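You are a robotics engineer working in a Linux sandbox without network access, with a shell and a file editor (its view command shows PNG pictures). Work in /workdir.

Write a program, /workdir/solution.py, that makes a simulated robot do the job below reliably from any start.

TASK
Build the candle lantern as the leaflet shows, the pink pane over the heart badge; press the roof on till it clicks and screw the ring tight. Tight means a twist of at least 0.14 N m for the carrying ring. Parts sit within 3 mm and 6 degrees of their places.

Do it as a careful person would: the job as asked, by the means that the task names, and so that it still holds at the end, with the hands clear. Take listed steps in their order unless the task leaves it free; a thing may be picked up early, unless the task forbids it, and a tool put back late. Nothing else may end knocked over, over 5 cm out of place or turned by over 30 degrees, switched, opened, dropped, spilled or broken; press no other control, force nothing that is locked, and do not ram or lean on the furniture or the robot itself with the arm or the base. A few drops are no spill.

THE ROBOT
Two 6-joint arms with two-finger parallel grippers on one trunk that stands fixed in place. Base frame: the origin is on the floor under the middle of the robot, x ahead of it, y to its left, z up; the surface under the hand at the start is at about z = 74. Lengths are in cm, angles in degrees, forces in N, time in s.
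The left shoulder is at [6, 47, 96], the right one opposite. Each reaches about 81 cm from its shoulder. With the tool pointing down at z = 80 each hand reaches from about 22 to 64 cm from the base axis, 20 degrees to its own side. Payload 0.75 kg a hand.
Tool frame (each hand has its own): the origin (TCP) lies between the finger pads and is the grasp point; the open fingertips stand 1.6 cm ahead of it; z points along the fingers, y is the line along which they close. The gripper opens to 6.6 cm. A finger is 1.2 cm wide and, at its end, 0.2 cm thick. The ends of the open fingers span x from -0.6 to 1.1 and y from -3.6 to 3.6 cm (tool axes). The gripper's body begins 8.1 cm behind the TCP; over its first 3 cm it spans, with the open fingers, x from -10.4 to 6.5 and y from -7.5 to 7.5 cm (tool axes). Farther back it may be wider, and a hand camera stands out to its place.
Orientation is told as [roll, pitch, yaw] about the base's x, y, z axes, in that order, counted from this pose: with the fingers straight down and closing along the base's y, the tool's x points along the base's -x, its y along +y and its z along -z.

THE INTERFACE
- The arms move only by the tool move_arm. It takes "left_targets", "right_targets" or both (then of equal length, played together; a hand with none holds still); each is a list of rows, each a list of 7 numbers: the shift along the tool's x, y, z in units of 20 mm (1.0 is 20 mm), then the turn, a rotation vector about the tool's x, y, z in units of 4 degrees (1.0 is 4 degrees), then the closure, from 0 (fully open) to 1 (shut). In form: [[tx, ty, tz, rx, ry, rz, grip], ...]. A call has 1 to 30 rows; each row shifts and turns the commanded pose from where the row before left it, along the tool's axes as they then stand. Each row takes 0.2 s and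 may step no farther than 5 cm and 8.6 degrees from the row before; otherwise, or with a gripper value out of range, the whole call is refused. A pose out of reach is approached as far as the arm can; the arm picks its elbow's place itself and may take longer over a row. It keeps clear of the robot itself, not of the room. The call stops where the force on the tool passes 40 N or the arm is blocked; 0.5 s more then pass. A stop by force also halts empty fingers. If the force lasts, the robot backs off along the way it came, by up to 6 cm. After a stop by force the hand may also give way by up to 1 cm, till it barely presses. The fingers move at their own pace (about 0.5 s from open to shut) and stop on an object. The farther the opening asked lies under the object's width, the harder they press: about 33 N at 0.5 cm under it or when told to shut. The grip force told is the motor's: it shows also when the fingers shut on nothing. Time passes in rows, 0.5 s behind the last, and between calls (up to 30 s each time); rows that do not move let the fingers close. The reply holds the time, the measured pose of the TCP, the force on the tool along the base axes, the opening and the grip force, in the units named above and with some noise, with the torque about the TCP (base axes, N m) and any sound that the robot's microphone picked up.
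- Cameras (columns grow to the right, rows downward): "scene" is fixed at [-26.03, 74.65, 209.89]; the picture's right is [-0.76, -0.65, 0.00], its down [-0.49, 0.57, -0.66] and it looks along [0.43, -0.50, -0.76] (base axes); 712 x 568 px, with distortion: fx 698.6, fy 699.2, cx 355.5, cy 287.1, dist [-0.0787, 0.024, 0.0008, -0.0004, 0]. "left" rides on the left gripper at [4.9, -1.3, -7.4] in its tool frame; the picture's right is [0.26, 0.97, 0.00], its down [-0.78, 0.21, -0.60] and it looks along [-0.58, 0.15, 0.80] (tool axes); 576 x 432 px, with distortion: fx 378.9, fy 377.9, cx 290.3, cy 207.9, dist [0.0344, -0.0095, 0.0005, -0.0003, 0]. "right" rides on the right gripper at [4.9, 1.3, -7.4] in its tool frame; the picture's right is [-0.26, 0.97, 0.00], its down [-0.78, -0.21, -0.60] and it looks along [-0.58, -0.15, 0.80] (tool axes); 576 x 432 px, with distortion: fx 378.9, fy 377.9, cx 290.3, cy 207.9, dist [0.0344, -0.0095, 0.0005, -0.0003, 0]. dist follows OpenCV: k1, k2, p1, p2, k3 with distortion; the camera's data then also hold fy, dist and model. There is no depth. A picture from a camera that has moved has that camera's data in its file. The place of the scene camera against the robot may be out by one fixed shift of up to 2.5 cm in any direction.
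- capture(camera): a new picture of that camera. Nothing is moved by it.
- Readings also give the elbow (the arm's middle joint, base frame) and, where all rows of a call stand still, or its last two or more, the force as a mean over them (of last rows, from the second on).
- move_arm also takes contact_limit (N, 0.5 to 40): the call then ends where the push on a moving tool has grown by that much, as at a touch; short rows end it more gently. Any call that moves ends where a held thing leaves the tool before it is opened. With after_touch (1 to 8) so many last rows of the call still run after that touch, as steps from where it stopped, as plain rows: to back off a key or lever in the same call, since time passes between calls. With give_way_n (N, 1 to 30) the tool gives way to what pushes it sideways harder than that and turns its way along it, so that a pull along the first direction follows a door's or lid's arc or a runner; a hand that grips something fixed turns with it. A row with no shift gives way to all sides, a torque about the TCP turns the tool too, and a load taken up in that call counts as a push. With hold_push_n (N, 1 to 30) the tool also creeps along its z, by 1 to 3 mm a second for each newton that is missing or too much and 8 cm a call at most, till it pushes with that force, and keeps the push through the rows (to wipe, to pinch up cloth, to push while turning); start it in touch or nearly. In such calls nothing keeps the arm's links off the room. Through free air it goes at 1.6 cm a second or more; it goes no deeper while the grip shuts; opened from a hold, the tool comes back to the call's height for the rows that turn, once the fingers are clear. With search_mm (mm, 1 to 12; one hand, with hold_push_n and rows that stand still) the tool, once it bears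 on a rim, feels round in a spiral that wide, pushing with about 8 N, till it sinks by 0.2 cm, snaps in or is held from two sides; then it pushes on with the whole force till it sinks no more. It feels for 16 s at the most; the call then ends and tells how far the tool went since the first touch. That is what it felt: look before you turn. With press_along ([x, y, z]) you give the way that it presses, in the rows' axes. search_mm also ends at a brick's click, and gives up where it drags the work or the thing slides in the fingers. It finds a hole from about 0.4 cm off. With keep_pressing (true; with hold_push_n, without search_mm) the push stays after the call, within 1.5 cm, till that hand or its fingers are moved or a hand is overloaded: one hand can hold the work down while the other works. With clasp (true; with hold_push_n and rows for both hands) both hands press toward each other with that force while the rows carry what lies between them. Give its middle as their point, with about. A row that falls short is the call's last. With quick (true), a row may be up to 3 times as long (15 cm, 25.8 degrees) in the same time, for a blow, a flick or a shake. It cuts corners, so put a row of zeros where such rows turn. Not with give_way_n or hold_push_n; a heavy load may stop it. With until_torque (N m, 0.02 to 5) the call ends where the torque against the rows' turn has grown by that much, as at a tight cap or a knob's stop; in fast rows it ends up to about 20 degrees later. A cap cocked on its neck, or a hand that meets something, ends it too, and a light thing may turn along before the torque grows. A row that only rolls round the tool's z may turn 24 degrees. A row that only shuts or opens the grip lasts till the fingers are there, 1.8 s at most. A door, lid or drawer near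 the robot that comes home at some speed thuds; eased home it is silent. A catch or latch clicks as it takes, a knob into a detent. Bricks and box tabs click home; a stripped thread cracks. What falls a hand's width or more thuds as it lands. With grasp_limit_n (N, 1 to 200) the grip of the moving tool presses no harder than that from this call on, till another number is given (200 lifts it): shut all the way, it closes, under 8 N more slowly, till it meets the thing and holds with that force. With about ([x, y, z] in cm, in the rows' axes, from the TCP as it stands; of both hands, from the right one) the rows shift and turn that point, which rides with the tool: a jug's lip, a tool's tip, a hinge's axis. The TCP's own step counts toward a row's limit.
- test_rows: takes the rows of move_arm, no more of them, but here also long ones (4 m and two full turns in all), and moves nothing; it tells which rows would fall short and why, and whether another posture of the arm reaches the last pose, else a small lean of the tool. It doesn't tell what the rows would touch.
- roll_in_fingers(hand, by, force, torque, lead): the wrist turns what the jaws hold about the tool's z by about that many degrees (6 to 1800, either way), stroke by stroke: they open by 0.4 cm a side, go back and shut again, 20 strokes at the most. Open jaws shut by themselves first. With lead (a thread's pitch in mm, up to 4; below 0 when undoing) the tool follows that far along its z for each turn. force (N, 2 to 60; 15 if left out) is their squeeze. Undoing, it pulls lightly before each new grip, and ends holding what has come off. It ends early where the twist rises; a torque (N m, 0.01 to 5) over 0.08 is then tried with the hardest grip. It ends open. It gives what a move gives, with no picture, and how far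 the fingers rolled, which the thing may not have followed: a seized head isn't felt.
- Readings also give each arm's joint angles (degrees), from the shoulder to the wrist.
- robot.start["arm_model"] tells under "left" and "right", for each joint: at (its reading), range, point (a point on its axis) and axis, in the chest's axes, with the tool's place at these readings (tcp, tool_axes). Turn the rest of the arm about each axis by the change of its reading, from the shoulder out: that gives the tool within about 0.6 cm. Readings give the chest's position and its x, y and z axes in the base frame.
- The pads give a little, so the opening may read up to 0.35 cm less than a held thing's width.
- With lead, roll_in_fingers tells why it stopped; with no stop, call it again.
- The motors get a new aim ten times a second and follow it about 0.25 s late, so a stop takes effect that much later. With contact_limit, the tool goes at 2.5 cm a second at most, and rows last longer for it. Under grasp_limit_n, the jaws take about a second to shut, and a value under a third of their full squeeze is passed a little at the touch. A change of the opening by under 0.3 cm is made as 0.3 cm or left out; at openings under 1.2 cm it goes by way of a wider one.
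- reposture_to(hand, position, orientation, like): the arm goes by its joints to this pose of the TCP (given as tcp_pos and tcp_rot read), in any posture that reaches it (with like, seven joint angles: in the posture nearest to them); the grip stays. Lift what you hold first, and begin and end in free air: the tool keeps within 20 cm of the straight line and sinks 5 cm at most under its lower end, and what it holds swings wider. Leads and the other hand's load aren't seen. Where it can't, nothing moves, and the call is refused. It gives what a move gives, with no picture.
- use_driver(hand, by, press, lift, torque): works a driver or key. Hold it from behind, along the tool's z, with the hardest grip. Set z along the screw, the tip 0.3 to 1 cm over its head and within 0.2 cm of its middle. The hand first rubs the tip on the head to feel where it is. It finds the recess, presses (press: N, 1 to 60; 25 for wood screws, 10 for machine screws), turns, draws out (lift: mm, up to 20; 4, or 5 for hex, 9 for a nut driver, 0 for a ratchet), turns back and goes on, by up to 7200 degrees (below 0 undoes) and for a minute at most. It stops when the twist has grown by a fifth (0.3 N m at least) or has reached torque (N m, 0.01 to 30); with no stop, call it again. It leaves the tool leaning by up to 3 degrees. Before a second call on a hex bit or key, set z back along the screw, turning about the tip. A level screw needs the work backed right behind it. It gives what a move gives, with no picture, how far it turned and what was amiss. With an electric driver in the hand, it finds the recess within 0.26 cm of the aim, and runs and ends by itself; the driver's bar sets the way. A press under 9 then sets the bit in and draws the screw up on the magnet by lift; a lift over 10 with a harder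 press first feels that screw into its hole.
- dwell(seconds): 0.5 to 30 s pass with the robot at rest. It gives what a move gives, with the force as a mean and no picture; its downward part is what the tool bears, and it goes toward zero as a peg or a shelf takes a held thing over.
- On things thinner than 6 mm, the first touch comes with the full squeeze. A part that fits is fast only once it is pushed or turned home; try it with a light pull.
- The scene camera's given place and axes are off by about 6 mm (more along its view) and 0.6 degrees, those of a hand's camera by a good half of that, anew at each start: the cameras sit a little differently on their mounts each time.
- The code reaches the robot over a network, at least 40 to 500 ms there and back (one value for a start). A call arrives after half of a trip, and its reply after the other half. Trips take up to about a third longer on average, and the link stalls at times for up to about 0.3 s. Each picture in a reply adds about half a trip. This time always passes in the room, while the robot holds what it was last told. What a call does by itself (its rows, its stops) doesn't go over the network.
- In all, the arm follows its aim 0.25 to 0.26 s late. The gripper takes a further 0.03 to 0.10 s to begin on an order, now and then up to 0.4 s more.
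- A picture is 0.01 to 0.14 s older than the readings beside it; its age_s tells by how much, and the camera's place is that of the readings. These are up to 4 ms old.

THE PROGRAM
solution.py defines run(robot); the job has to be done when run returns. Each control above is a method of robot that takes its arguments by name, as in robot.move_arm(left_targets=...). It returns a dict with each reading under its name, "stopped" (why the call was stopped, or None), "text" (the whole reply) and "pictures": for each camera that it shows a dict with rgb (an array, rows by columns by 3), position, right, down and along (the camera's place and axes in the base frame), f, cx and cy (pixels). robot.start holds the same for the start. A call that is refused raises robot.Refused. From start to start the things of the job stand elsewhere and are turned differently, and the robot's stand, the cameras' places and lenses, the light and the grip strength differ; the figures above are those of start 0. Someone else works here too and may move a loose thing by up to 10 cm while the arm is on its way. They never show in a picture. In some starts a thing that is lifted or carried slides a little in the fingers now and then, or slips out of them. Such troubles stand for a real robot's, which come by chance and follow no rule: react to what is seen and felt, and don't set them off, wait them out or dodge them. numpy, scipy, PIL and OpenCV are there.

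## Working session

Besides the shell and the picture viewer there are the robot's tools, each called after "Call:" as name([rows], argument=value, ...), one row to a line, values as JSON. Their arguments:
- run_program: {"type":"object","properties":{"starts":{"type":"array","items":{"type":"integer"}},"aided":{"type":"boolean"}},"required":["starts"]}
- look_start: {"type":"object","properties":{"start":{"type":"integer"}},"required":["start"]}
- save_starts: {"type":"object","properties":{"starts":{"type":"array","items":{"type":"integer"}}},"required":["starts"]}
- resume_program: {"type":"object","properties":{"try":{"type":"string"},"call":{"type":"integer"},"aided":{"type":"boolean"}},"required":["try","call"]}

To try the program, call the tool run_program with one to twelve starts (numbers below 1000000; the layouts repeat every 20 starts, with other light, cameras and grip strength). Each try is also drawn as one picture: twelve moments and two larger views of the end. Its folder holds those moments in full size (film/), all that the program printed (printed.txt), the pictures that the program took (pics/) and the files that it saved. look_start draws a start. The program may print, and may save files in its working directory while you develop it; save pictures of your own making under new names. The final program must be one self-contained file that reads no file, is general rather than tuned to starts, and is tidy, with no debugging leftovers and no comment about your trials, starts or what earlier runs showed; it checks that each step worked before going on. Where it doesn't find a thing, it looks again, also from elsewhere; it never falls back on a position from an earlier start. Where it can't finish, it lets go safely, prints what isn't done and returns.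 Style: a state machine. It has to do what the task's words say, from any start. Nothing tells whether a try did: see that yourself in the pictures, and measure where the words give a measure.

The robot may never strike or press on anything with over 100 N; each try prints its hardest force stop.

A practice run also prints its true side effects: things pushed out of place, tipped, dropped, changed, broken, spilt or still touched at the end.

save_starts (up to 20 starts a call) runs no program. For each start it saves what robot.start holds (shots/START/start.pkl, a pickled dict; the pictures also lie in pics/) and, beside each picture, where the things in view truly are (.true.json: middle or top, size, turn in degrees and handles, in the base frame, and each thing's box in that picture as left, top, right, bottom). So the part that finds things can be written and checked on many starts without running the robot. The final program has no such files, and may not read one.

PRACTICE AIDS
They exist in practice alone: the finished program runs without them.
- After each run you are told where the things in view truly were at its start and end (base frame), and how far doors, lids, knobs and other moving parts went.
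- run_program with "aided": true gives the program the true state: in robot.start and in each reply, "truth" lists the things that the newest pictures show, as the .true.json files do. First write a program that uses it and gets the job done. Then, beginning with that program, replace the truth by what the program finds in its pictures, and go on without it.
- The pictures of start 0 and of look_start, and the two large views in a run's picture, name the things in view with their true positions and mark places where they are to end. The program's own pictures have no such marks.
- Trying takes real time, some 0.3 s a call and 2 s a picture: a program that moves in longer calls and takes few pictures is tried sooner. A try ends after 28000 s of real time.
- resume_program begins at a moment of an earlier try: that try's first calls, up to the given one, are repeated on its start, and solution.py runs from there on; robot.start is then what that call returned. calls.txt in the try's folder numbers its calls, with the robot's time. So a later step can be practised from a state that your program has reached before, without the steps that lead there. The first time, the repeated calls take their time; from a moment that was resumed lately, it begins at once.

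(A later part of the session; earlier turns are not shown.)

```bash
cd /workdir && cat src/e_*.py src/f_*.py
```

```text
# ----------------------------------------------------------------------------------------------
# The things of the job. Each has its origin in the middle of its foot
# ----------------------------------------------------------------------------------------------
TABLE, BOARD = 74.0, 1.2
POST_IN, POST_OUT, POST_TOP, FLOOR_TOP, GROOVE = 3.318, 4.494, 11.8, 1.8, 4.05
PANE_HALF, PANE_HEIGHT = 3.65, 10.0
CANDLE_RADIUS, CANDLE_HEIGHT = 1.9, 5.75
KNOB_TOP, STUD_TOP = 5.5, 6.3
LOOP_MIDDLE, LOOP_OUTER = 2.85, 1.9
CORNERS = [(1, 1), (-1, 1), (-1, -1), (1, -1)]
PANES = ["pink pane", "yellow pane", "blue pane", "green pane"]  # anticlockwise from the heart badge
WORK_AREA = (16.0, 70.0, -52.0, 50.0)


class Thing:
    """A thing's looks and bulk, the ways it may rest, and where it is as far as that is known."""

    def __init__(self, name, shape, hulls, stances=(), slack=(2, 2, 1, 4, 4, 20), support=0.5, symmetry=1):
        self.name, self.shape, self.body = name, shape, Body(hulls)
        self.from_above = shape  # what of it can be relied on in a last look before it is taken
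        self.twins = [turn(Z, 360 * k / symmetry) for k in range(symmetry)]
        self.stances, self.slack, self.support = stances, np.array(slack, float), support
        self.holder, self.outfit = None, []  # what it is fitted to, and the pieces of what is fitted to it
        self.place = None

    @property
    def place(self):
        if self.holder is None:
            return self.own_place
        return None if self.holder.place is None else self.holder.place @ self.own_place

    @place.setter
    def place(self, place):
        self.own_place = place if self.holder is None else inv(self.holder.place) @ place

    def fit_to(self, holder, place):
        self.holder, self.place = holder, place
        holder.outfit = holder.outfit + [piece.moved(self.own_place, None) for piece in self.shape]

    @property
    def middle(self):
        return apply(self.place, self.body.middle)


def stances(heights, yaws, tilt=0.0):
    return [upright(0, 0, TABLE + height, yaw) @ turn(X, tilt) for height in heights for yaw in yaws]


def make_frame():
    posts = [box((x * POST_IN, x * POST_OUT), (y * POST_IN, y * POST_OUT), (FLOOR_TOP, POST_TOP)) for x, y in CORNERS]
    shape = [Piece(rounded_box(5, 5, 0.34, [(0.33, 0), (0, 0.33), (0, 1.51), (0.33, 1.84)]), "black"),
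             Piece(lathe([(2.24, FLOOR_TOP), (2.24, 2.52), (2.16, 2.6)]), "brass")]
    hulls = [box((-5, 5), (-5, 5), (0, FLOOR_TOP)), lathe([(2.3, FLOOR_TOP), (2.3, 2.6)], 8)]
    return Thing("frame", shape + [Piece(post, "black") for post in posts], hulls + posts,
                 stances([0], range(0, 90, 15)))


def make_roof():
    skirt = box((-4.8, 4.8), (-4.8, 4.8), (0, 0.75))
    slopes = np.concatenate([box((-5.3, 5.3), (-5.3, 5.3), (0.75, 0.95)), box((-1.45, 1.45), (-1.45, 1.45), (3.2,))])
    knob, stud = [(1.5, 3.2), (1.5, 5.1), (1.12, KNOB_TOP)], [(0.25, KNOB_TOP), (0.25, STUD_TOP)]
    shape = [Piece(slopes, "black"), Piece(skirt, "black"), Piece(lathe(knob), "black"), Piece(lathe(stud, 12), "pale")]
    return Thing("roof", shape, [skirt, slopes, lathe(knob, 12), lathe(stud, 6)],
                 stances([0.8], range(0, 90, 15)), (2, 2, 1.5, 10, 10, 20), 0.6, 4)


def make_ring():
    collar = [(0.97, 0), (1.02, 0.05), (1.02, 1.05), (0.65, 1.35)]
    shape = [Piece(corners, "brass") for corners in [lathe(collar)] + torus(1.6, 0.3, LOOP_MIDDLE)]
    return Thing("ring", shape, [lathe(collar, 12)] + torus(1.6, 0.3, LOOP_MIDDLE, 10),
                 stances([1.7], range(0, 360, 20), 102) + stances([BOARD], range(0, 180, 30)),
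                 (1.5, 1.5, 1.5, 20, 20, 20), 0.42, 2)


def make_candle():
    radius, height = CANDLE_RADIUS, CANDLE_HEIGHT
    profile = [(radius - 0.13, 0), (radius, 0.13), (radius, height - 0.13), (radius - 0.13, height)]
    return Thing("candle", [Piece(lathe(profile), "cream")], [lathe(profile[1:3], 12), lathe(profile[::3], 12)],
                 stances([0.6], [0]) + stances([radius + 0.4], range(0, 180, 15), 90), (2, 2, 2, 15, 15, 5),
                 0.55, 24)


def make_pane(name):
    slab = box((-PANE_HALF, PANE_HALF), (-0.15, 0.15), (0, PANE_HEIGHT))
    pane = Thing(name, [Piece(slab, name.split()[0])], [slab], stances([1.3], range(0, 180, 15)), symmetry=2)
    pane.from_above = [Piece(slab * (1, 1, 0.002) + (0, 0, 0.998 * PANE_HEIGHT), name.split()[0])]
    return pane


def make_board(name, half_x, half_y, fittings):
    top = rounded_box(half_x, half_y, 0.8, [(0, 0), (0, BOARD)])
    return Thing(name, [Piece(top, "wood")] + [Piece(corners, None) for corners in fittings], [top] + fittings,
                 stances([0], range(0, 180, 10)), (3, 3, 0.1, 0.3, 0.3, 20), 0.4)


def make_things():
    holders = [box((-4.4, 4.4), (y - 0.8, y + 0.8), (BOARD, 3.0)) for y in (-7.5, -2.5, 2.5, 7.5)]
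    pegs = [lathe([(0.3, BOARD), (0.3, 2.1)], 6) + (3.4 * side, -6.2 * side, 0) for side in (1, -1)]
    tent = np.concatenate([box((-21.5, 21.5), (-0.5, 19.3), (0,)), box((-21.5, 21.5), (14.4, 15.4), (27,))])
    things = [make_frame(), make_roof(), make_ring(), make_candle(), *map(make_pane, PANES),
              make_board("pane board", 7.0, 10.4, holders), make_board("roof board", 8.4, 11.2, pegs),
              Thing("leaflet", [Piece(tent, None)], [tent])]
    return {thing.name: thing for thing in things}


# ----------------------------------------------------------------------------------------------
# Finding the things in pictures
# ----------------------------------------------------------------------------------------------
LEAFLET_PRINTS = {"pink": [(-1.1, 18.3), (7.0, 4.9)], "yellow": [(9.8, 18.5), (10.0, 5.0)], "blue": [(16.7, 19.5)],
                  "green": [(-17.7, 7.7)], "black": [(14.0, 6.0), (18.2, 6.0)]}


def find_leaflet(pictures):
    """The leaflet's place, from the coloured drawings on its sloping face."""
    best = np.array([60.0, 0.0, -90.0])
    for span, count in (((16, 28, 30), (21, 36, 21)), ((2, 2, 4), (9, 9, 9))):
        axes = [np.linspace(-half, half, number) for half, number in zip(span, count)]
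        trials = best + np.stack(np.meshgrid(*axes), -1).reshape(-1, 3)
        cos, sin, score = np.cos(np.radians(trials[:, 2])), np.sin(np.radians(trials[:, 2])), 0.0
        for paint, spots in LEAFLET_PRINTS.items():
            for x, z in np.reshape(np.array(spots)[:, None] + [(0, 0), (0.6, 0.8), (-0.6, -0.8)], (-1, 2)):
                y = 0.5625 * z
                score += np.sqrt(evidence(pictures, paint, np.column_stack([
                    trials[:, 0] + cos * x - sin * y, trials[:, 1] + sin * x + cos * y, 0 * cos + TABLE + z])))
        best = trials[np.argmax(score)]
    return upright(best[0], best[1], TABLE, best[2]) if score.max() > 6.0 else None


def find_table_edge(pictures):
    """How near to the robot the table's top reaches."""
    xs = np.arange(40.0, 10.0, -0.25)
    points = np.stack(np.meshgrid(xs, np.arange(-24.0, 24.0, 1.0), [TABLE], indexing="ij"), -1)[:, :, 0]
    top = (evidence(pictures, "pale", points) + evidence(pictures, "wood", points)).mean(1)
    return xs[np.argmax(np.cumsum(top - 0.35))]


def others_than(thing, things):
    """The known things apart from one, and from what is fitted to it."""
    return [other for other in things.values() if other.place is not None and thing not in (other, other.holder)]


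def scenery_for(thing, things):
    return [(other.shape, other.place) for other in others_than(thing, things)]


def crowded(thing, place, things):
    """Whether the thing at a place would stand in the frame or reach well into anything else."""
    for other in others_than(thing, things):
        if other.name == "frame" and norm((apply(place, thing.body.middle) - other.middle)[:2]) < 5.0:
            return True
        if separation((thing.body, place), (other.body, other.place), 0.0) < -1.0:
            return True
        if "board" in thing.name and "board" in other.name and gap(place, other.place)[0] < 12.0:
            return True
    return False


def refit(thing, pictures, things, guess, reaches=(10, 6, 4, 3, 2), slack=None, shape=None):
    """The thing's fit near a guessed place, or None if the pictures do not bear it out."""
    fit = fit_shape(pictures, shape or thing.shape + thing.outfit, guess,
                    np.array(thing.slack if slack is None else slack, float), reaches, scenery=scenery_for(thing, things))
    return fit if fit.support > thing.support and fit.matched > 30 else None


def find(thing, pictures, things, area=WORK_AREA, leniency=1.0):
    """The best fit of a thing anywhere in an area, or None."""
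    shape, paint, scenery, fits = thing.shape + thing.outfit, thing.shape[0].paint, scenery_for(thing, things), []
    ways = [stance @ turn(Z, yaw) for stance in thing.stances for yaw in range(0, 360 if thing.outfit else 1, 90)]
    core = thing.shape[0].middle if thing.name != "ring" else thing.body.middle
    height = np.median([apply(stance, core)[2] for stance in thing.stances])
    size = 2 * float(np.median(thing.body.half))
    for seed in seeds(pictures, paint, height, size, area, 5):
        around = seed + 0.3 * size * np.array([(0, 0, 0), X, -X, Y, -Y])
        rated = [(evidence([picture], paint, around).mean() / norm(picture.eye - seed), picture)
                 for picture in pictures if picture.shows(picture.project(around)).all()]
        views = [picture for _, picture in sorted(rated, key=lambda pair: -pair[0])[:4]]
        guesses = [shift(*(seed - apply(stance, core))[:2]) @ stance for stance in ways]
        for picture in views[:2]:
            for score, guess in hunt(picture, shape, guesses, 1.0 + 0.3 * size)[:2]:
                if score > 0.12:
                    fit = fit_shape(views, shape, guess, thing.slack, (10, 6, 4, 3), scenery=scenery)
                    if (fit.support > thing.support * leniency and fit.matched > 30
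                            and not crowded(thing, fit.place, things)):
                        fits.append(fit)
        if fits and max(fit.support for fit in fits) > 0.8:
            break
    return max(fits, key=lambda fit: fit.support * fit.matched ** 0.2, default=None)


def find_badge(frame, pictures, things):
    """By how many degrees the frame's axes have to be turned for the heart badge to be on their -y side."""
    scenery, scores = scenery_for(frame, things) + [(frame.shape, frame.place)], []
    for quarter in range(4):
        side = frame.place @ turn(Z, 90 * quarter)
        spot, beside = (apply(side, box(xs, (-5.2,), (0.7, 1.1))) for xs in ((-0.3, 0, 0.3), (-2.2, 2.2)))
        score = 0.0
        for picture in pictures:
            if unit(picture.eye - spot[0]) @ side[:3, 1] < -0.1 and not hidden(spot, picture.eye, scenery).any():
                score += max(evidence([picture], paint, spot).mean() - evidence([picture], paint, beside).max()
                             for paint in ("pink", "red"))
                if things[PANES[0]].holder:
                    score += evidence([picture], "pink", apply(side, box((-2, 2), (-GROOVE,), (3, 9)))).min()
        scores.append(score)
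    best, second = np.sort(scores)[:-3:-1]
    return 90.0 * np.argmax(scores) if best > 0.25 + 2 * max(second, 0.0) else None


def wick_contrast(place, picture):
    """How plainly a picture shows a wick on the top of a candle at a place; negative if that is on its foot."""
    patch = np.stack(np.meshgrid(*[np.linspace(-0.8, 0.8, 25)] * 2, [0.0]), -1)[:, :, 0]
    for sign, end in ((1, place @ shift(z=CANDLE_HEIGHT)), (-1, place)):
        pixels = picture.project(apply(end, patch))
        if sign * unit(picture.eye - end[:3, 3]) @ end[:3, 2] > 0.25 and picture.shows(pixels).all():
            bright = cv2.GaussianBlur(picture.colours(pixels).mean(-1), (0, 0), 0.7)
            return sign * float(np.abs(bright / cv2.medianBlur(bright, 5) - 1).max())
    return 0.0


# ----------------------------------------------------------------------------------------------
# Moving and looking
# ----------------------------------------------------------------------------------------------
class Setback(Exception):
    """A step did not go as meant."""


def hand_down(yaw, lean=0.0, bank=0.0):
    """A tool's orientation: its camera looks along the yaw, and the fingers lean that way from straight down."""
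    return turn(Z, yaw) @ pose(TOOL_DOWN) @ turn(Y, -lean) @ turn(X, bank)


class Rig:
    """Both arms and their cameras, among the things that are known so far."""

    def __init__(self, robot, things):
        self.robot, self.things = robot, things
        self.arms = self.left, self.right = Arm("left", robot.start), Arm("right", robot.start)
        self.heard = ""

    def other(self, arm):
        return self.right if arm is self.left else self.left

    # -- Keeping clear

    def bodies(self, arm, joints, opening):
        """The arm's (body, place) pairs: forearm and palm first, then the fingers and what they hold."""
        chain = arm.true_links(joints)
        out = [(FOREARM_BODY, chain[2]), (PALM_BODY, chain[-1]), (finger_body(round(opening, 1)), chain[-1])]
        return out + ([(arm.load.body, chain[-1] @ arm.hold)] if arm.load else [])

    def clearance(self, arm, joints, opening=None, touch=(), limit=2.0):
        """The arm's least distance from everything; the fingers and their load may meet what is named in touch."""
        other = self.other(arm)
        near = [(thing.name, thing.body, thing.place) for thing in self.things.values()
                if thing.place is not None and thing not in (arm.load, other.load)]
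        near += [("stand", STAND_BODY, np.eye(4))]
        near += [("arm", *pair) for pair in self.bodies(other, other.joints, other.opening)]
        for index, (body, place) in enumerate(self.bodies(arm, joints, arm.opening if opening is None else opening)):
            if index < 2 or "table" not in touch:
                limit = min(limit, float((body.skin @ place[2, :3]).min() + place[2, 3] - TABLE))
            for name, *pair in near:
                if index < 2 or name not in touch:
                    spare = 1.5 if name == "arm" else 0.0
                    limit = separation((body, place), pair, limit + spare) - spare
        return limit

    def raised(self, arm, joints, height):
        """The posture with the tool lifted to a height, and drawn in where that is out of reach."""
        tool = arm.tool_at(joints)
        if tool[2, 3] >= height:
            return joints
        tool = shift(z=height - tool[2, 3]) @ tool
        inward = unit((arm.shoulder - apply(tool, -HAND * Z)) * (1, 1, 0))
        for _ in range(30):
            lifted = arm.solve(tool)
            if lifted[2] > JOINT_RANGE[2, 0] + 10:
                break
            tool = shift(*inward) @ tool
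        lifted[5] = joints[5] + wrap(lifted[5] - joints[5])
        return np.clip(lifted, *JOINT_RANGE.T)

    def exits(self, arm, joints, low):
        """Ways out of a posture into free air, each a list of postures."""
        backed = arm.solve(arm.tool_at(joints) @ shift(z=-6.0))
        starts = [[]] + ([[backed]] if arm.ease(backed) > 0 and abs(backed[5] - joints[5]) < 90 else [])
        heights = (low + 4, low + 8, low + 13, low + 19, TABLE + 36)
        return starts + [start + [self.raised(arm, ([joints] + start)[-1], height)] for start in starts
                         for height in heights if height > arm.tool_at(([joints] + start)[-1])[2, 3] + 1.0]

    def route(self, arm, goal):
        """The postures by way of which the arm gets to a goal without touching anything, or None."""
        here, checked = arm.joints, {}
        ends = [(arm.tool_at(end), self.clearance(arm, end)) for end in (here, goal)]

        def needed(joints, room):
            tool = arm.tool_at(joints)
            return min([room] + [has - 0.2 + 0.06 * room * max(gap(tool, end)[0] - 2.0, 0.0) for end, has in ends])

        def free(a, b, room):
            key = (a.tobytes(), b.tobytes(), room)
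            if key not in checked:
                checked[key] = all(self.clearance(arm, joints) > needed(joints, room) for joints in arm.sweep(a, b))
            return checked[key]

        def effort(way):
            return sum(15.0 + np.abs(b - a).max() + 2 * gap(arm.tool_at(a), arm.tool_at(b))[0]
                       for a, b in zip(way, way[1:]))

        low = min(tool[2, 3] for tool, _ in ends)
        outs, ins = self.exits(arm, here, low), self.exits(arm, goal, low)
        for room in (1.6, 0.7):
            if free(here, goal, room):
                return [goal]
            leaving, coming = ([way for way in ([end] + way for way in ways)
                                if all(free(a, b, room) for a, b in zip(way, way[1:]))]
                               for end, ways in ((here, outs), (goal, ins)))
            for middle in ([], [self.rest(arm, (here[5] + goal[5]) / 2)]):
                for way in sorted((out + middle + back[::-1] for out in leaving for back in coming), key=effort):
                    if all(free(a, b, room) for a, b in zip(way, way[1:])):
                        return way[1:]
        return None

    @staticmethod
    def rest(arm, roll):
        """A posture high up on the arm's own side."""
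        return np.array([-np.sign(arm.shoulder[1]) * 22.0, -18.0, 95.0, 0.0, 100.0, roll])

    # -- Moving

    def send(self, arm, rows, **options):
        """Plays rows; returns why they were cut short, if they were."""
        for first in range(0, len(rows), 30):
            try:
                reply = self.robot.move_arm(**{arm.side + "_targets": rows[first:first + 30]}, **options)
            except self.robot.Refused as refusal:
                raise Setback(f"a move was refused: {refusal}") from refusal
            for each in self.arms:
                each.read(reply)
            self.reply = reply
            if arm.load:
                arm.load.place = arm.tool @ arm.hold
            self.heard += " ".join(str(value) for key, value in reply.items() if "sound" in key or "heard" in key)
            short = [key for key in reply if "out of reach" in key and key.startswith(arm.side)]
            if reply["stopped"] or short:
                arm.restart()
                return reply["stopped"] or short[0]
        return None

    def follow(self, arm, path, free=True):
        """Plays a joint path; a free one is expected to touch nothing."""
        start = arm.joints
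        rows, sense = arm.rows_along(path)
        stopped = self.send(arm, rows)
        if stopped:
            raise Setback(f"the {arm.side} arm was stopped: {stopped}")
        if free:
            arm.learn(start, path[-1], sense)

    def glide(self, arm, goal, step=1.5, free=True, start=None):
        """Moves the tool in a straight line."""
        path = arm.line(arm.tool if start is None else start, goal, step)
        if min(arm.ease(joints) for joints in path) < -3.5:
            raise Setback(f"a move is out of the {arm.side} arm's reach")
        self.follow(arm, path, free)

    def travel(self, arm, goal):
        """Takes the arm to a posture, round whatever is in the way."""
        way = self.route(arm, goal)
        if way is None:
            raise Setback(f"the {arm.side} arm finds no free way")
        for joints in way:
            if np.abs(joints - arm.joints).max() > 1.5 or joints is goal:
                self.follow(arm, arm.sweep(arm.joints, joints))

    def park(self, arm):
        if np.abs(arm.joints - self.rest(arm, 0.0)).max() > 4.0:
            self.travel(arm, self.rest(arm, 0.0))

    def settle(self, arm, goal, tolerance, tip=(0.0, 0.0, 0.0), tries=6):
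        """Corrects the tool till a point on it is within a tolerance of its goal across; tells if it got there."""
        for attempt in range(tries + 1):
            miss = offset(arm.tool @ shift(*tip), goal @ shift(*tip))
            if norm(miss[:2]) < tolerance and abs(miss[2]) < 0.1 + tolerance and np.degrees(norm(miss[3:])) < 0.8:
                return True
            if attempt < tries:
                self.follow(arm, [arm.trim(goal, tip)])
        return False

    def set_fingers(self, arm, opening, force=200.0):
        if opening == FULL_OPENING and arm.opening > FULL_OPENING - 0.1:
            return
        arm.grip = float(np.clip(1.0 - opening / FULL_OPENING, 0.0, 1.0))
        self.send(arm, [[0.0] * 6 + [arm.grip]] * 2, grasp_limit_n=force)

    # -- Looking

    def develop(self, arm, data):
        """A picture of an arm's camera, with both hands masked in it."""
        joints = joints_for(arm.shoulder, camera_pose(data) @ inv(arm.nominal_mount))
        arm.greys.append(table_grey(data["rgb"]))
        picture = Picture(data, arm.camera_at(joints), np.median(arm.greys, axis=0))
        picture.arm, picture.joints, other = arm, joints, self.other(arm)
        picture.hide(finger_shape(round(arm.opening, 2)), arm.camera_at(joints) @ inv(arm.mount), 4)
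        picture.hide(finger_shape(round(other.opening, 2)) + PALM_SHAPE, other.tool, 5)
        return picture

    def capture(self, arm):
        return self.robot.capture(camera=arm.side)["pictures"][arm.side]

    def look(self, arm):
        return self.develop(arm, self.capture(arm))

    @staticmethod
    def aim(arm, point, distance, orientation, angle=25.0):
        """The posture with a point at a distance before the camera, seen between the fingers."""
        eye = arm.mount[:3, 3]
        sight = unit((-np.tan(np.radians(angle)), -eye[1] / 12.0, 1.0))
        return arm.solve(shift(*(point - apply(orientation, eye + distance * sight))) @ orientation)

    def fit_mount(self, arm, shots):
        """Finds where the camera really sits from the outline of the open fingers."""
        pictures = [Picture(data, arm.nominal_mount, table_grey(data["rgb"])) for data in shots]
        fit = fit_shape(pictures, finger_shape(FULL_OPENING), np.eye(4), np.array([0.3] * 3 + [0.35] * 3),
                        (20, 14, 8, 5, 3, 2))
        arm.mount = inv(fit.place) @ arm.nominal_mount


class Calibration:
    """A Kalman filter for the errors of both arms and the frame's place, fed with sightings of the frame."""

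    SPREAD = np.array([1.5, 0.5, 0.6, 2.8, 2.8, 3.0, 0.7, 0.7, 0.7, 0.3, 0.3, 0.3])

    def __init__(self, arms, frame):
        self.arms, self.frame = arms, frame
        self.state, self.surprise = np.zeros(27), 0.0
        self.covariance = np.diag(np.concatenate([self.SPREAD, self.SPREAD, np.zeros(3)]) ** 2)

    def unpin(self, place, spread=10.0):
        """Forgets the frame's place, but for a guess."""
        self.state[24:] = place[0, 3], place[1, 3], yaw_of(place)
        self.covariance[24:] = self.covariance[:, 24:] = 0.0
        self.covariance[24:, 24:] = np.diag([spread, spread, 4 * spread]) ** 2
        self.frame.place = upright(*self.state[24:26], TABLE, self.state[26])

    def turn_frame(self, angle):
        self.state[26] = wrap(self.state[26] + angle)
        self.frame.place = upright(*self.state[24:26], TABLE, self.state[26])

    def absorb(self, picture, fit):
        """Takes a sighting in, unless it is at odds with the earlier ones."""
        arm, first = picture.arm, 12 * self.arms.index(picture.arm)
        seen = fit.place @ turn(Z, 90 * round(wrap(self.state[26] - yaw_of(fit.place)) / 90))
        noise = (8 * np.linalg.inv(fit.information + 1e-6 * np.eye(6))
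                 + np.diag([0.06] * 3 + [np.radians(0.15)] * 3) ** 2)

        def miss(state):
            camera = arm.camera_at(picture.joints, state[first:first + 12])
            return offset(picture.camera @ inv(camera) @ upright(*state[24:26], TABLE, state[26]), seen)

        state = self.state
        for _ in range(3):
            now = miss(state)
            slopes = np.column_stack([(now - miss(state + 0.01 * step)) / 0.01 for step in np.eye(27)])
            surprise = now + slopes @ (state - self.state)
            weight = np.linalg.inv(slopes @ self.covariance @ slopes.T + noise)
            gain = self.covariance @ slopes.T @ weight
            state = self.state + gain @ surprise
        self.surprise = float(surprise @ weight @ surprise)
        if self.surprise > 40.0:
            return False
        self.state, self.covariance = state, self.covariance - gain @ slopes @ self.covariance
        self.arms[0].error, self.arms[1].error = state[:12].copy(), state[12:24].copy()
        self.frame.place = upright(*state[24:26], TABLE, state[26])
        picture.camera = arm.camera_at(picture.joints)
        return True
```

```bash
cd /workdir && cat src/g_*.py src/h_*.py
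```

```text
def heading(direction):
    return float(np.degrees(np.arctan2(direction[1], direction[0])))


def bearing(arm, point):
    return heading(point - arm.shoulder)


class Eyes:
    """Takes the hand cameras where they see what is needed, and keeps the things' places up to date."""

    def __init__(self, rig):
        self.rig, self.things, self.frame = rig, rig.things, rig.things["frame"]
        self.calibration = Calibration(rig.arms, self.frame)
        self.table_edge, self.oriented = None, False

    def view(self, arm, point, yaw, lean, distance, of):
        """A picture of a point from about the given direction, or None where the arm finds no place for that."""
        rig, other, options = self.rig, self.rig.other(arm), []
        for farther, turned, leaned, bank in itertools.product((0, 5, 11), (0, -20, 20, -40, 40), (0, -15, 15, 30),
                                                               (0, -20, 20)):
            joints = rig.aim(arm, point, distance + farther, hand_down(yaw + turned, lean + leaned, bank))
            if arm.ease(joints) > 5:
                options.append((2 * farther + abs(turned) / 2 + abs(leaned) + abs(bank), joints))
        scenery = [(thing.shape, thing.place) for thing in others_than(of, self.things) if thing is not other.load]
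        scenery.append((PALM_SHAPE + finger_shape(round(other.opening, 2)), other.tool))
        tries = 0
        for _, joints in sorted(options, key=lambda option: option[0]):
            if hidden(point[None], arm.camera_at(joints)[:3, 3], scenery)[0] or rig.clearance(arm, joints, limit=3) < 2.5:
                continue
            try:
                rig.travel(arm, joints)
                return rig.look(arm)
            except Setback as setback:
                debug("view failed", setback)  # DBG
                tries += 1
                if tries > 5:
                    break
        return None

    def sweep(self, arm):
        """Wide pictures of the table, one after the other."""
        side = np.sign(arm.shoulder[1])
        for x, y, distance, yaw, lean in ((42, 24, 50, 0, -5), (44, 2, 45, -30, 10), (34, 12, 44, -85, -8),
                                          (36, 33, 38, 10, -10), (48, 20, 36, -20, 10), (28, 20, 38, -50, -10)):
            point, orientation = np.array([x, y * side, TABLE]), hand_down(yaw * side, lean)
            try:
                self.rig.travel(arm, self.rig.aim(arm, point, distance, orientation, 22.0))
            except Setback:
                continue
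            yield self.rig.capture(arm)

    def survey(self):
        """Learns the cameras' mounts and the arms' errors, and where everything is."""
        rig, shots = self.rig, {}
        for arm in rig.arms:
            rig.park(arm)
        for arm in rig.arms:
            shots[arm] = list(itertools.islice(self.sweep(arm), 4))
            rig.park(arm)
            rig.fit_mount(arm, shots[arm])
        pictures = [rig.develop(arm, data) for arm in rig.arms for data in shots[arm]]
        self.anchor(pictures)
        self.place_all(pictures)
        close = self.circle_frame(rig.left) + self.circle_frame(rig.right)
        self.place_all(pictures + close)
        self.orient_frame(close)

    def place_all(self, pictures):
        for picture in pictures:
            picture.camera = picture.arm.camera_at(picture.joints)
        for thing in others_than(self.frame, self.things):
            thing.place = None
        self.table_edge = find_table_edge(pictures)
        self.things["leaflet"].place = find_leaflet(pictures)
        for name in [*PANES, "pane board", *PANES, "roof board", "roof", "candle", "ring"]:
            area = WORK_AREA
            panes = [self.things[pane].middle[:2] for pane in PANES if self.things[pane].place is not None]
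            if name == "pane board" and panes:
                area = np.repeat(np.median(panes, axis=0), 2) + (-12, 12, -12, 12)
            fit = find(self.things[name], pictures, self.things, area, 0.75)
            self.things[name].place = fit.place if fit else None
        debug("all", [(n[:6], t.place) for n, t in self.things.items()], self.table_edge)  # DBG

    # -- The frame, which everything else is measured by

    def anchor(self, pictures):
        """Finds the frame afresh, in the place that most of the pictures agree on."""
        before, self.frame.place = self.frame.place, None
        fits = [(picture, find(self.frame, [picture], self.things, (18, 66, -30, 30))) for picture in pictures]
        fits = [(picture, fit) for picture, fit in fits if fit and fit.matched > 120]
        if not fits:
            self.frame.place = before
            raise Setback("the frame is not in sight")
        _, best = max(fits, key=lambda a: sum(fit.matched for _, fit in fits if gap(a[1].place, fit.place)[0] < 8)
                      + a[1].matched)
        self.calibration.unpin(best.place)
        for picture, fit in sorted(fits, key=lambda pair: -pair[1].matched):
            if gap(best.place, fit.place)[0] < 8:
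                self.calibration.absorb(picture, fit)
                debug("anchor", picture.arm.side, fit.matched, fit.support, self.calibration.surprise)  # DBG

    def sight_frame(self, picture, radius=0.0):
        """Feeds the frame's outline in a picture into the calibration; tells if it was where it is thought to be."""
        guess = self.frame.place
        if radius:
            guesses = [guess @ turn(Z, yaw) for yaw in (0, -10, 10)]
            guess = next(iter(hunt(picture, self.frame.shape + self.frame.outfit, guesses, radius)), (0, guess))[1]
        fit = refit(self.frame, [picture], self.things, guess, (14, 10, 6, 4, 2), (3, 3, 2, 5, 5, 20))
        taken = bool(fit) and fit.matched > 120 and self.calibration.absorb(picture, fit)
        debug("sight", picture.arm.side, fit and (fit.matched, fit.support), self.calibration.surprise, taken)  # DBG
        return taken

    def circle_frame(self, arm, angles=((0, 15), (70, 0), (-70, 0), (-150, -40))):
        """Pictures of the frame from several sides."""
        pictures, side = [], np.sign(arm.shoulder[1])
        for yaw, lean in angles:
            point = apply(self.frame.place, 3 * Z)
            picture = self.view(arm, point, bearing(arm, point) + side * yaw, lean, 30, self.frame)
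            if picture and self.sight_frame(picture, 2.5):
                pictures.append(picture)
        self.rig.park(arm)
        if not pictures:
            raise Setback("the frame is not where it was")
        return pictures

    def orient_frame(self, pictures):
        """Turns the frame's axes by the heart badge, looking at one side after the other till that is seen."""
        for quarter in range(5):
            angle = find_badge(self.frame, pictures, self.things)
            if angle is not None:
                self.calibration.turn_frame(angle)
                self.oriented = True
                return
            side = self.frame.place @ turn(Z, 90 * quarter)
            for arm in sorted(self.rig.arms, key=lambda arm: abs(wrap(bearing(arm, side[:3, 3]) - yaw_of(side) - 90))):
                picture = None if arm.load else self.view(arm, apply(side, (0, -5.5, 1)), yaw_of(side) + 90, 0, 26, self.frame)
                if picture:
                    if not self.sight_frame(picture):
                        raise Setback("the frame is not where it was")
                    pictures.append(picture)
                    self.rig.park(arm)
                    break
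        raise Setback("the heart badge is not in sight")

    def confirm_frame(self):
        """Makes sure of the frame's place with the free hands, and finds it again if it has been moved."""
        arms = [arm for arm in self.rig.arms if not arm.load]
        for arm in arms:
            self.rig.set_fingers(arm, FULL_OPENING)
        self.calibration.unpin(self.frame.place, 0.7)
        try:
            pictures = [picture for arm in arms for picture in self.circle_frame(arm, ((0, 15), (70, 0), (-70, 0)))]
        except Setback:
            self.oriented, pictures = False, []
            for arm in arms:
                pictures += [self.rig.develop(arm, data) for data in itertools.islice(self.sweep(arm), 1, 3)]
                self.rig.park(arm)
            self.anchor(pictures)
            pictures = [picture for arm in arms for picture in self.circle_frame(arm, ((0, 15), (70, 0), (-70, 0)))]
        if not self.oriented:
            self.orient_frame(pictures)

    # -- The parts

    def inspect(self, arm, thing):
        """Refines a thing's place from close by, or forgets it if the thing is not there."""
        point, distance = thing.middle, 12 + 2.4 * float(thing.body.half.max())
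        pictures = [self.view(arm, point, bearing(arm, point) + yaw, lean, distance + 3, thing)
                    for yaw, lean in ((-35, 0), (40, 15))]
        pictures = [picture for picture in pictures if picture]
        fit = find(thing, pictures, self.things, np.repeat(point[:2], 2) + (-6, 6, -6, 6)) if pictures else None
        fit = fit and refit(thing, pictures, self.things, fit.place, (5, 4, 3, 3))
        debug("inspect", thing.name, len(pictures), fit and (fit.support, fit.matched, fit.place))  # DBG
        thing.place = fit.place if fit else None
        return bool(fit)

    def locate(self, arm, thing):
        """Finds a thing exactly: where it was last seen, or else anywhere on the table."""
        if thing.place is not None and self.inspect(arm, thing):
            return
        for looker in [each for each in (arm, self.rig.other(arm)) if not each.load]:
            pictures = []
            for data in self.sweep(looker):
                pictures.append(self.rig.develop(looker, data))
                fit = find(thing, pictures, self.things, leniency=0.75)
                if fit:
                    thing.place = fit.place
                    if looker is not arm:
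                        self.rig.park(looker)
                    if self.inspect(arm, thing):
                        return
            self.rig.park(looker)
        raise Setback(f"the {thing.name} is not to be found")

    def gauge(self, arm, base, pictures, slack):
        """Measures the held thing against a base thing, and corrects its pose in the fingers by that."""
        thing, expected = arm.load, arm.tool @ arm.hold
        thing.place, base_slack = expected, np.array([0.25, 0.25, 0.15, 0.4, 0.4, 1.0])
        axes, lever = np.kron(np.eye(2), expected[:3, :3]), np.eye(6)
        lever[:3, 3:] = np.cross(expected[:3, 3] - base.place[:3, 3], np.eye(3))
        information, pull, anchored, seen = axes @ np.diag(1 / in_radians(slack) ** 2) @ axes.T, np.zeros(6), 0, 0
        for picture in pictures:
            anchor = refit(base, [picture], self.things, base.place, (10, 6, 4, 3, 2), base_slack)
            if anchor is None and picture.arm is not arm:
                debug("gauge no base")  # DBG
                snap("nobase", picture, [(base, base.place), (thing, expected)])  # DBG
                continue
            anchored += picture.arm is not arm
            anchor = anchor or Fit(base.place, 0.0, 0, np.zeros((6, 6)))
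            to_view = anchor.place @ inv(base.place)
            fit = refit(thing, [picture], self.things, to_view @ expected, (12, 8, 5, 3, 2), slack)
            debug("gauge", picture.arm.side, anchor.matched, anchor.support, offset(base.place, anchor.place) * [10, 10, 10, 57, 57, 57], fit and (fit.matched, fit.support, offset(expected, inv(to_view) @ fit.place) * [10, 10, 10, 57, 57, 57]))  # DBG
            snap("gauge", picture, [(base, anchor.place), (thing, fit.place if fit else to_view @ expected)])  # DBG
            if fit:
                doubt = lever @ np.linalg.inv(anchor.information / 4 + np.diag(in_radians(base_slack) ** -2)) @ lever.T
                weight = fit.information / 4 @ np.linalg.inv(np.eye(6) + doubt @ fit.information / 4)
                information, seen = information + weight, seen + 1
                pull += weight @ offset(expected, inv(to_view) @ fit.place)
        if not anchored:
            raise Setback(f"the {base.name} is not where it was")
        if not seen:
            raise Setback(f"the {thing.name} is not seen in the fingers")
        step = np.linalg.solve(information, pull)
        debug("gauged", step * [10, 10, 10, 57, 57, 57], np.sqrt(np.diag(np.linalg.inv(information))) * [10, 10, 10, 57, 57, 57])  # DBG
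        thing.place = nudge(expected, step)
        arm.hold = inv(arm.tool) @ thing.place
        return step

    def find_wick(self, arm, candle):
        """Turns the axes of a lying candle so that z points to its wick and y is level."""
        pictures = []
        for turned in (0, 35, -35):
            for sign in (1, -1):
                axis = sign * candle.place[:3, 2]
                picture = self.view(arm, candle.middle + 3.1 * axis, heading(-axis) + turned, 15, 18, candle)
                pictures += [picture] if picture else []
                fit = refit(candle, pictures[-1:], self.things, candle.place) if picture else None
                if picture and not fit:
                    raise Setback("the candle is no longer where it was")
                contrast = wick_contrast(fit.place, picture) if fit else 0.0
                debug("wick", sign, contrast)  # DBG
                if fit: snap("wick", picture, [(candle, fit.place)])  # DBG
                if abs(contrast) > 0.07:
                    axis = np.sign(contrast) * candle.place[:3, 2]
                    candle.place = frame_from(axis, np.cross(Z, axis), candle.middle - axis * CANDLE_HEIGHT / 2)
                    return
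        raise Setback("the candle's wick is not in sight")


# ----------------------------------------------------------------------------------------------
# Taking, carrying and fitting things
# ----------------------------------------------------------------------------------------------
class Grasp:
    """A pose of the tool in a thing's axes, the width that the fingers then hold, and how wide they open for it."""

    def __init__(self, tool, width, opening, cost=0.0):
        self.tool, self.width, self.opening, self.cost = tool, width, opening, cost


def strain(arm, tools):
    """How awkward the worst of some tool poses is for an arm; infinite out of its reach."""
    ease = min(arm.ease(arm.solve(tool)) for tool in tools)
    return max(30.0 - ease, 0.0) ** 2 / 20 if ease > 2.0 else np.inf


class Hands:
    APPROACH = 5.0

    def __init__(self, rig, eyes):
        self.rig, self.eyes, self.things = rig, eyes, rig.things

    def room(self, arm, thing, grasp, place, backs=(0.0, 2.0, APPROACH)):
        """The least room that the open hand has on its way to or from a grasp."""
        was, thing.place = thing.place, place
        room = min(self.rig.clearance(arm, arm.solve(place @ grasp.tool @ shift(z=-back)), grasp.opening, limit=0.8)
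                   for back in backs)
        thing.place = was
        return room

    def choose(self, arm, thing, grasps, places, lift, room=0.25):
        """The easiest grasp that both takes the thing and leaves it at one of the places, and that place.

        The thing's axes are turned to those of its twin that the grasp is meant for.
        """
        options = []
        for grasp in grasps:
            starts = [(start, grasp.cost + 30 * abs((start @ grasp.tool)[2, 1])
                       + strain(arm, [start @ grasp.tool, start @ grasp.tool @ shift(z=-self.APPROACH)]))
                      for start in (thing.place @ twin for twin in thing.twins)]
            starts = [(cost, start) for start, cost in starts if np.isfinite(cost)]
            if starts:
                ends = [(strain(arm, [place @ grasp.tool, shift(z=lift) @ place @ grasp.tool]), place) for place in places]
                ends = [(cost, place) for cost, place in ends if np.isfinite(cost)]
                if ends:
                    options.append((min(cost for cost, _ in starts) + min(cost for cost, _ in ends), grasp, starts, ends))
        best = (np.inf, None, None, None)
        for bound, grasp, starts, ends in sorted(options, key=lambda option: option[0]):
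            if bound >= best[0]:
                break
            picks = []
            for side in (starts, ends):
                picks += itertools.islice(((cost, place) for cost, place in sorted(side, key=lambda pair: pair[0])
                                           if self.room(arm, thing, grasp, place) > room), 1)
                if not picks:
                    break
            if len(picks) == 2 and picks[0][0] + picks[1][0] < best[0]:
                best = (picks[0][0] + picks[1][0], grasp, picks[0][1], picks[1][1])
        if best[1]:
            thing.place = best[2]
            debug("chosen", thing.name, best[0], best[2] @ best[1].tool, best[3] @ best[1].tool, best[1].width)  # DBG
        return best[1], best[3]

    def take(self, arm, thing, grasp):
        """Closes the fingers on a thing, after a last look at it from close by."""
        rig = self.rig
        rig.set_fingers(arm, grasp.opening)
        rig.travel(arm, arm.solve(thing.place @ grasp.tool @ shift(z=-self.APPROACH)))
        picture = rig.look(arm)
        fit = refit(thing, [picture], self.things, thing.place, (14, 10, 6, 4), (0.2, 0.2, 0.1, 0.7, 0.7, 1.5),
                    thing.from_above)
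        snap("take", picture, [(thing, fit.place if fit else thing.place)])  # DBG
        debug("last look", thing.name, fit and (fit.support, fit.matched, offset(thing.place, fit.place) * [10, 10, 10, 57, 57, 57]))  # DBG
        if fit is None:
            raise Setback(f"the {thing.name} is no longer where it was")
        goal = fit.place @ grasp.tool
        rig.glide(arm, goal @ shift(z=-2.0))
        rig.glide(arm, goal, 0.7)
        rig.settle(arm, goal, 0.12, tries=3)
        rig.set_fingers(arm, 0.0)
        debug("closed", arm.opening, grasp.width, offset(goal, arm.tool) * [10, 10, 10, 57, 57, 57])  # DBG
        if not -0.45 < arm.opening - grasp.width < 0.3 or arm.opening < 0.1:
            self.let_go(arm, grasp.opening)
            raise Setback(f"the fingers missed the {thing.name}")
        held, across = inv(fit.place) @ arm.tool, grasp.tool[:3, 1]
        held = pose(swing(held[:3, 1], across) @ held[:3, :3],
                    held[:3, 3] - across * (across @ (held[:3, 3] - grasp.tool[:3, 3])))
        arm.load, arm.hold, arm.grasp = thing, inv(held), grasp
        thing.place = arm.tool @ arm.hold

    def let_go(self, arm, opening):
        arm.load = None
        self.rig.set_fingers(arm, opening)
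        self.rig.glide(arm, arm.tool @ shift(z=-self.APPROACH))

    def lift(self, arm, height):
        self.rig.glide(arm, shift(z=height) @ arm.tool, 1.0)
        self.check_hold(arm)

    @staticmethod
    def holds(arm):
        return arm.opening > max(arm.grasp.width - 0.6, 0.1)

    def check_hold(self, arm):
        if not self.holds(arm):
            thing, arm.load = arm.load, None
            raise Setback(f"the {thing.name} has slipped out of the fingers")

    def set_down(self, arm, place):
        """Puts the held thing on a surface and leaves it there."""
        rig, goal = self.rig, place @ inv(arm.hold)
        rig.travel(arm, arm.solve(shift(z=2.5) @ goal))
        self.check_hold(arm)
        rig.glide(arm, shift(z=0.4) @ goal, 1.0)
        rig.glide(arm, shift(z=-0.2) @ goal, 0.25, free=False)
        self.let_go(arm, arm.grasp.opening)

    def watch(self, arm, base, point, turns, distance, slack):
        """Measures the held thing against a base thing, with the other hand looking at a point from two sides."""
        other = self.rig.other(arm)
        pictures = [self.eyes.view(other, point, bearing(other, point) - np.sign(other.shoulder[1]) * turned, 25, distance,
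                                   base) for turned in turns]
        if arm.load.from_above is arm.load.shape:
            pictures.append(self.rig.look(arm))
        return self.eyes.gauge(arm, base, [picture for picture in pictures if picture], np.array(slack, float))

    def sink(self, arm, seat, height):
        """Lowers the held thing to a height over its seat; returns the height that it gets to."""
        goal = shift(z=height) @ seat @ inv(arm.hold)
        self.rig.glide(arm, goal, 0.3, free=False, start=shift(z=arm.tool[2, 3] - goal[2, 3]) @ goal)
        return arm.load.place[2, 3] - seat[2, 3]

    def enter(self, arm, seat, mouth, depth):
        """Tries to get the held thing's foot a depth past the mouth of its seat, which is at a height over that."""
        rig, tip = self.rig, arm.hold[:3, 3]
        for _ in range(4):
            hover = shift(z=mouth + 0.25) @ seat @ inv(arm.hold)
            rig.glide(arm, hover, 0.7)
            rig.settle(arm, hover, 0.07, tip, 4)
            debug("hover", offset(shift(z=mouth) @ seat, arm.load.place)[:3] @ seat[:3, :3] * 10)  # DBG
            reached = self.sink(arm, seat, mouth - depth)
            debug("sunk", offset(shift(z=mouth) @ seat, arm.load.place)[:3] @ seat[:3, :3] * 10)  # DBG
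            if reached < mouth - 0.55 * depth:
                return True
        rig.glide(arm, shift(z=1.0) @ hover)
        return False
```

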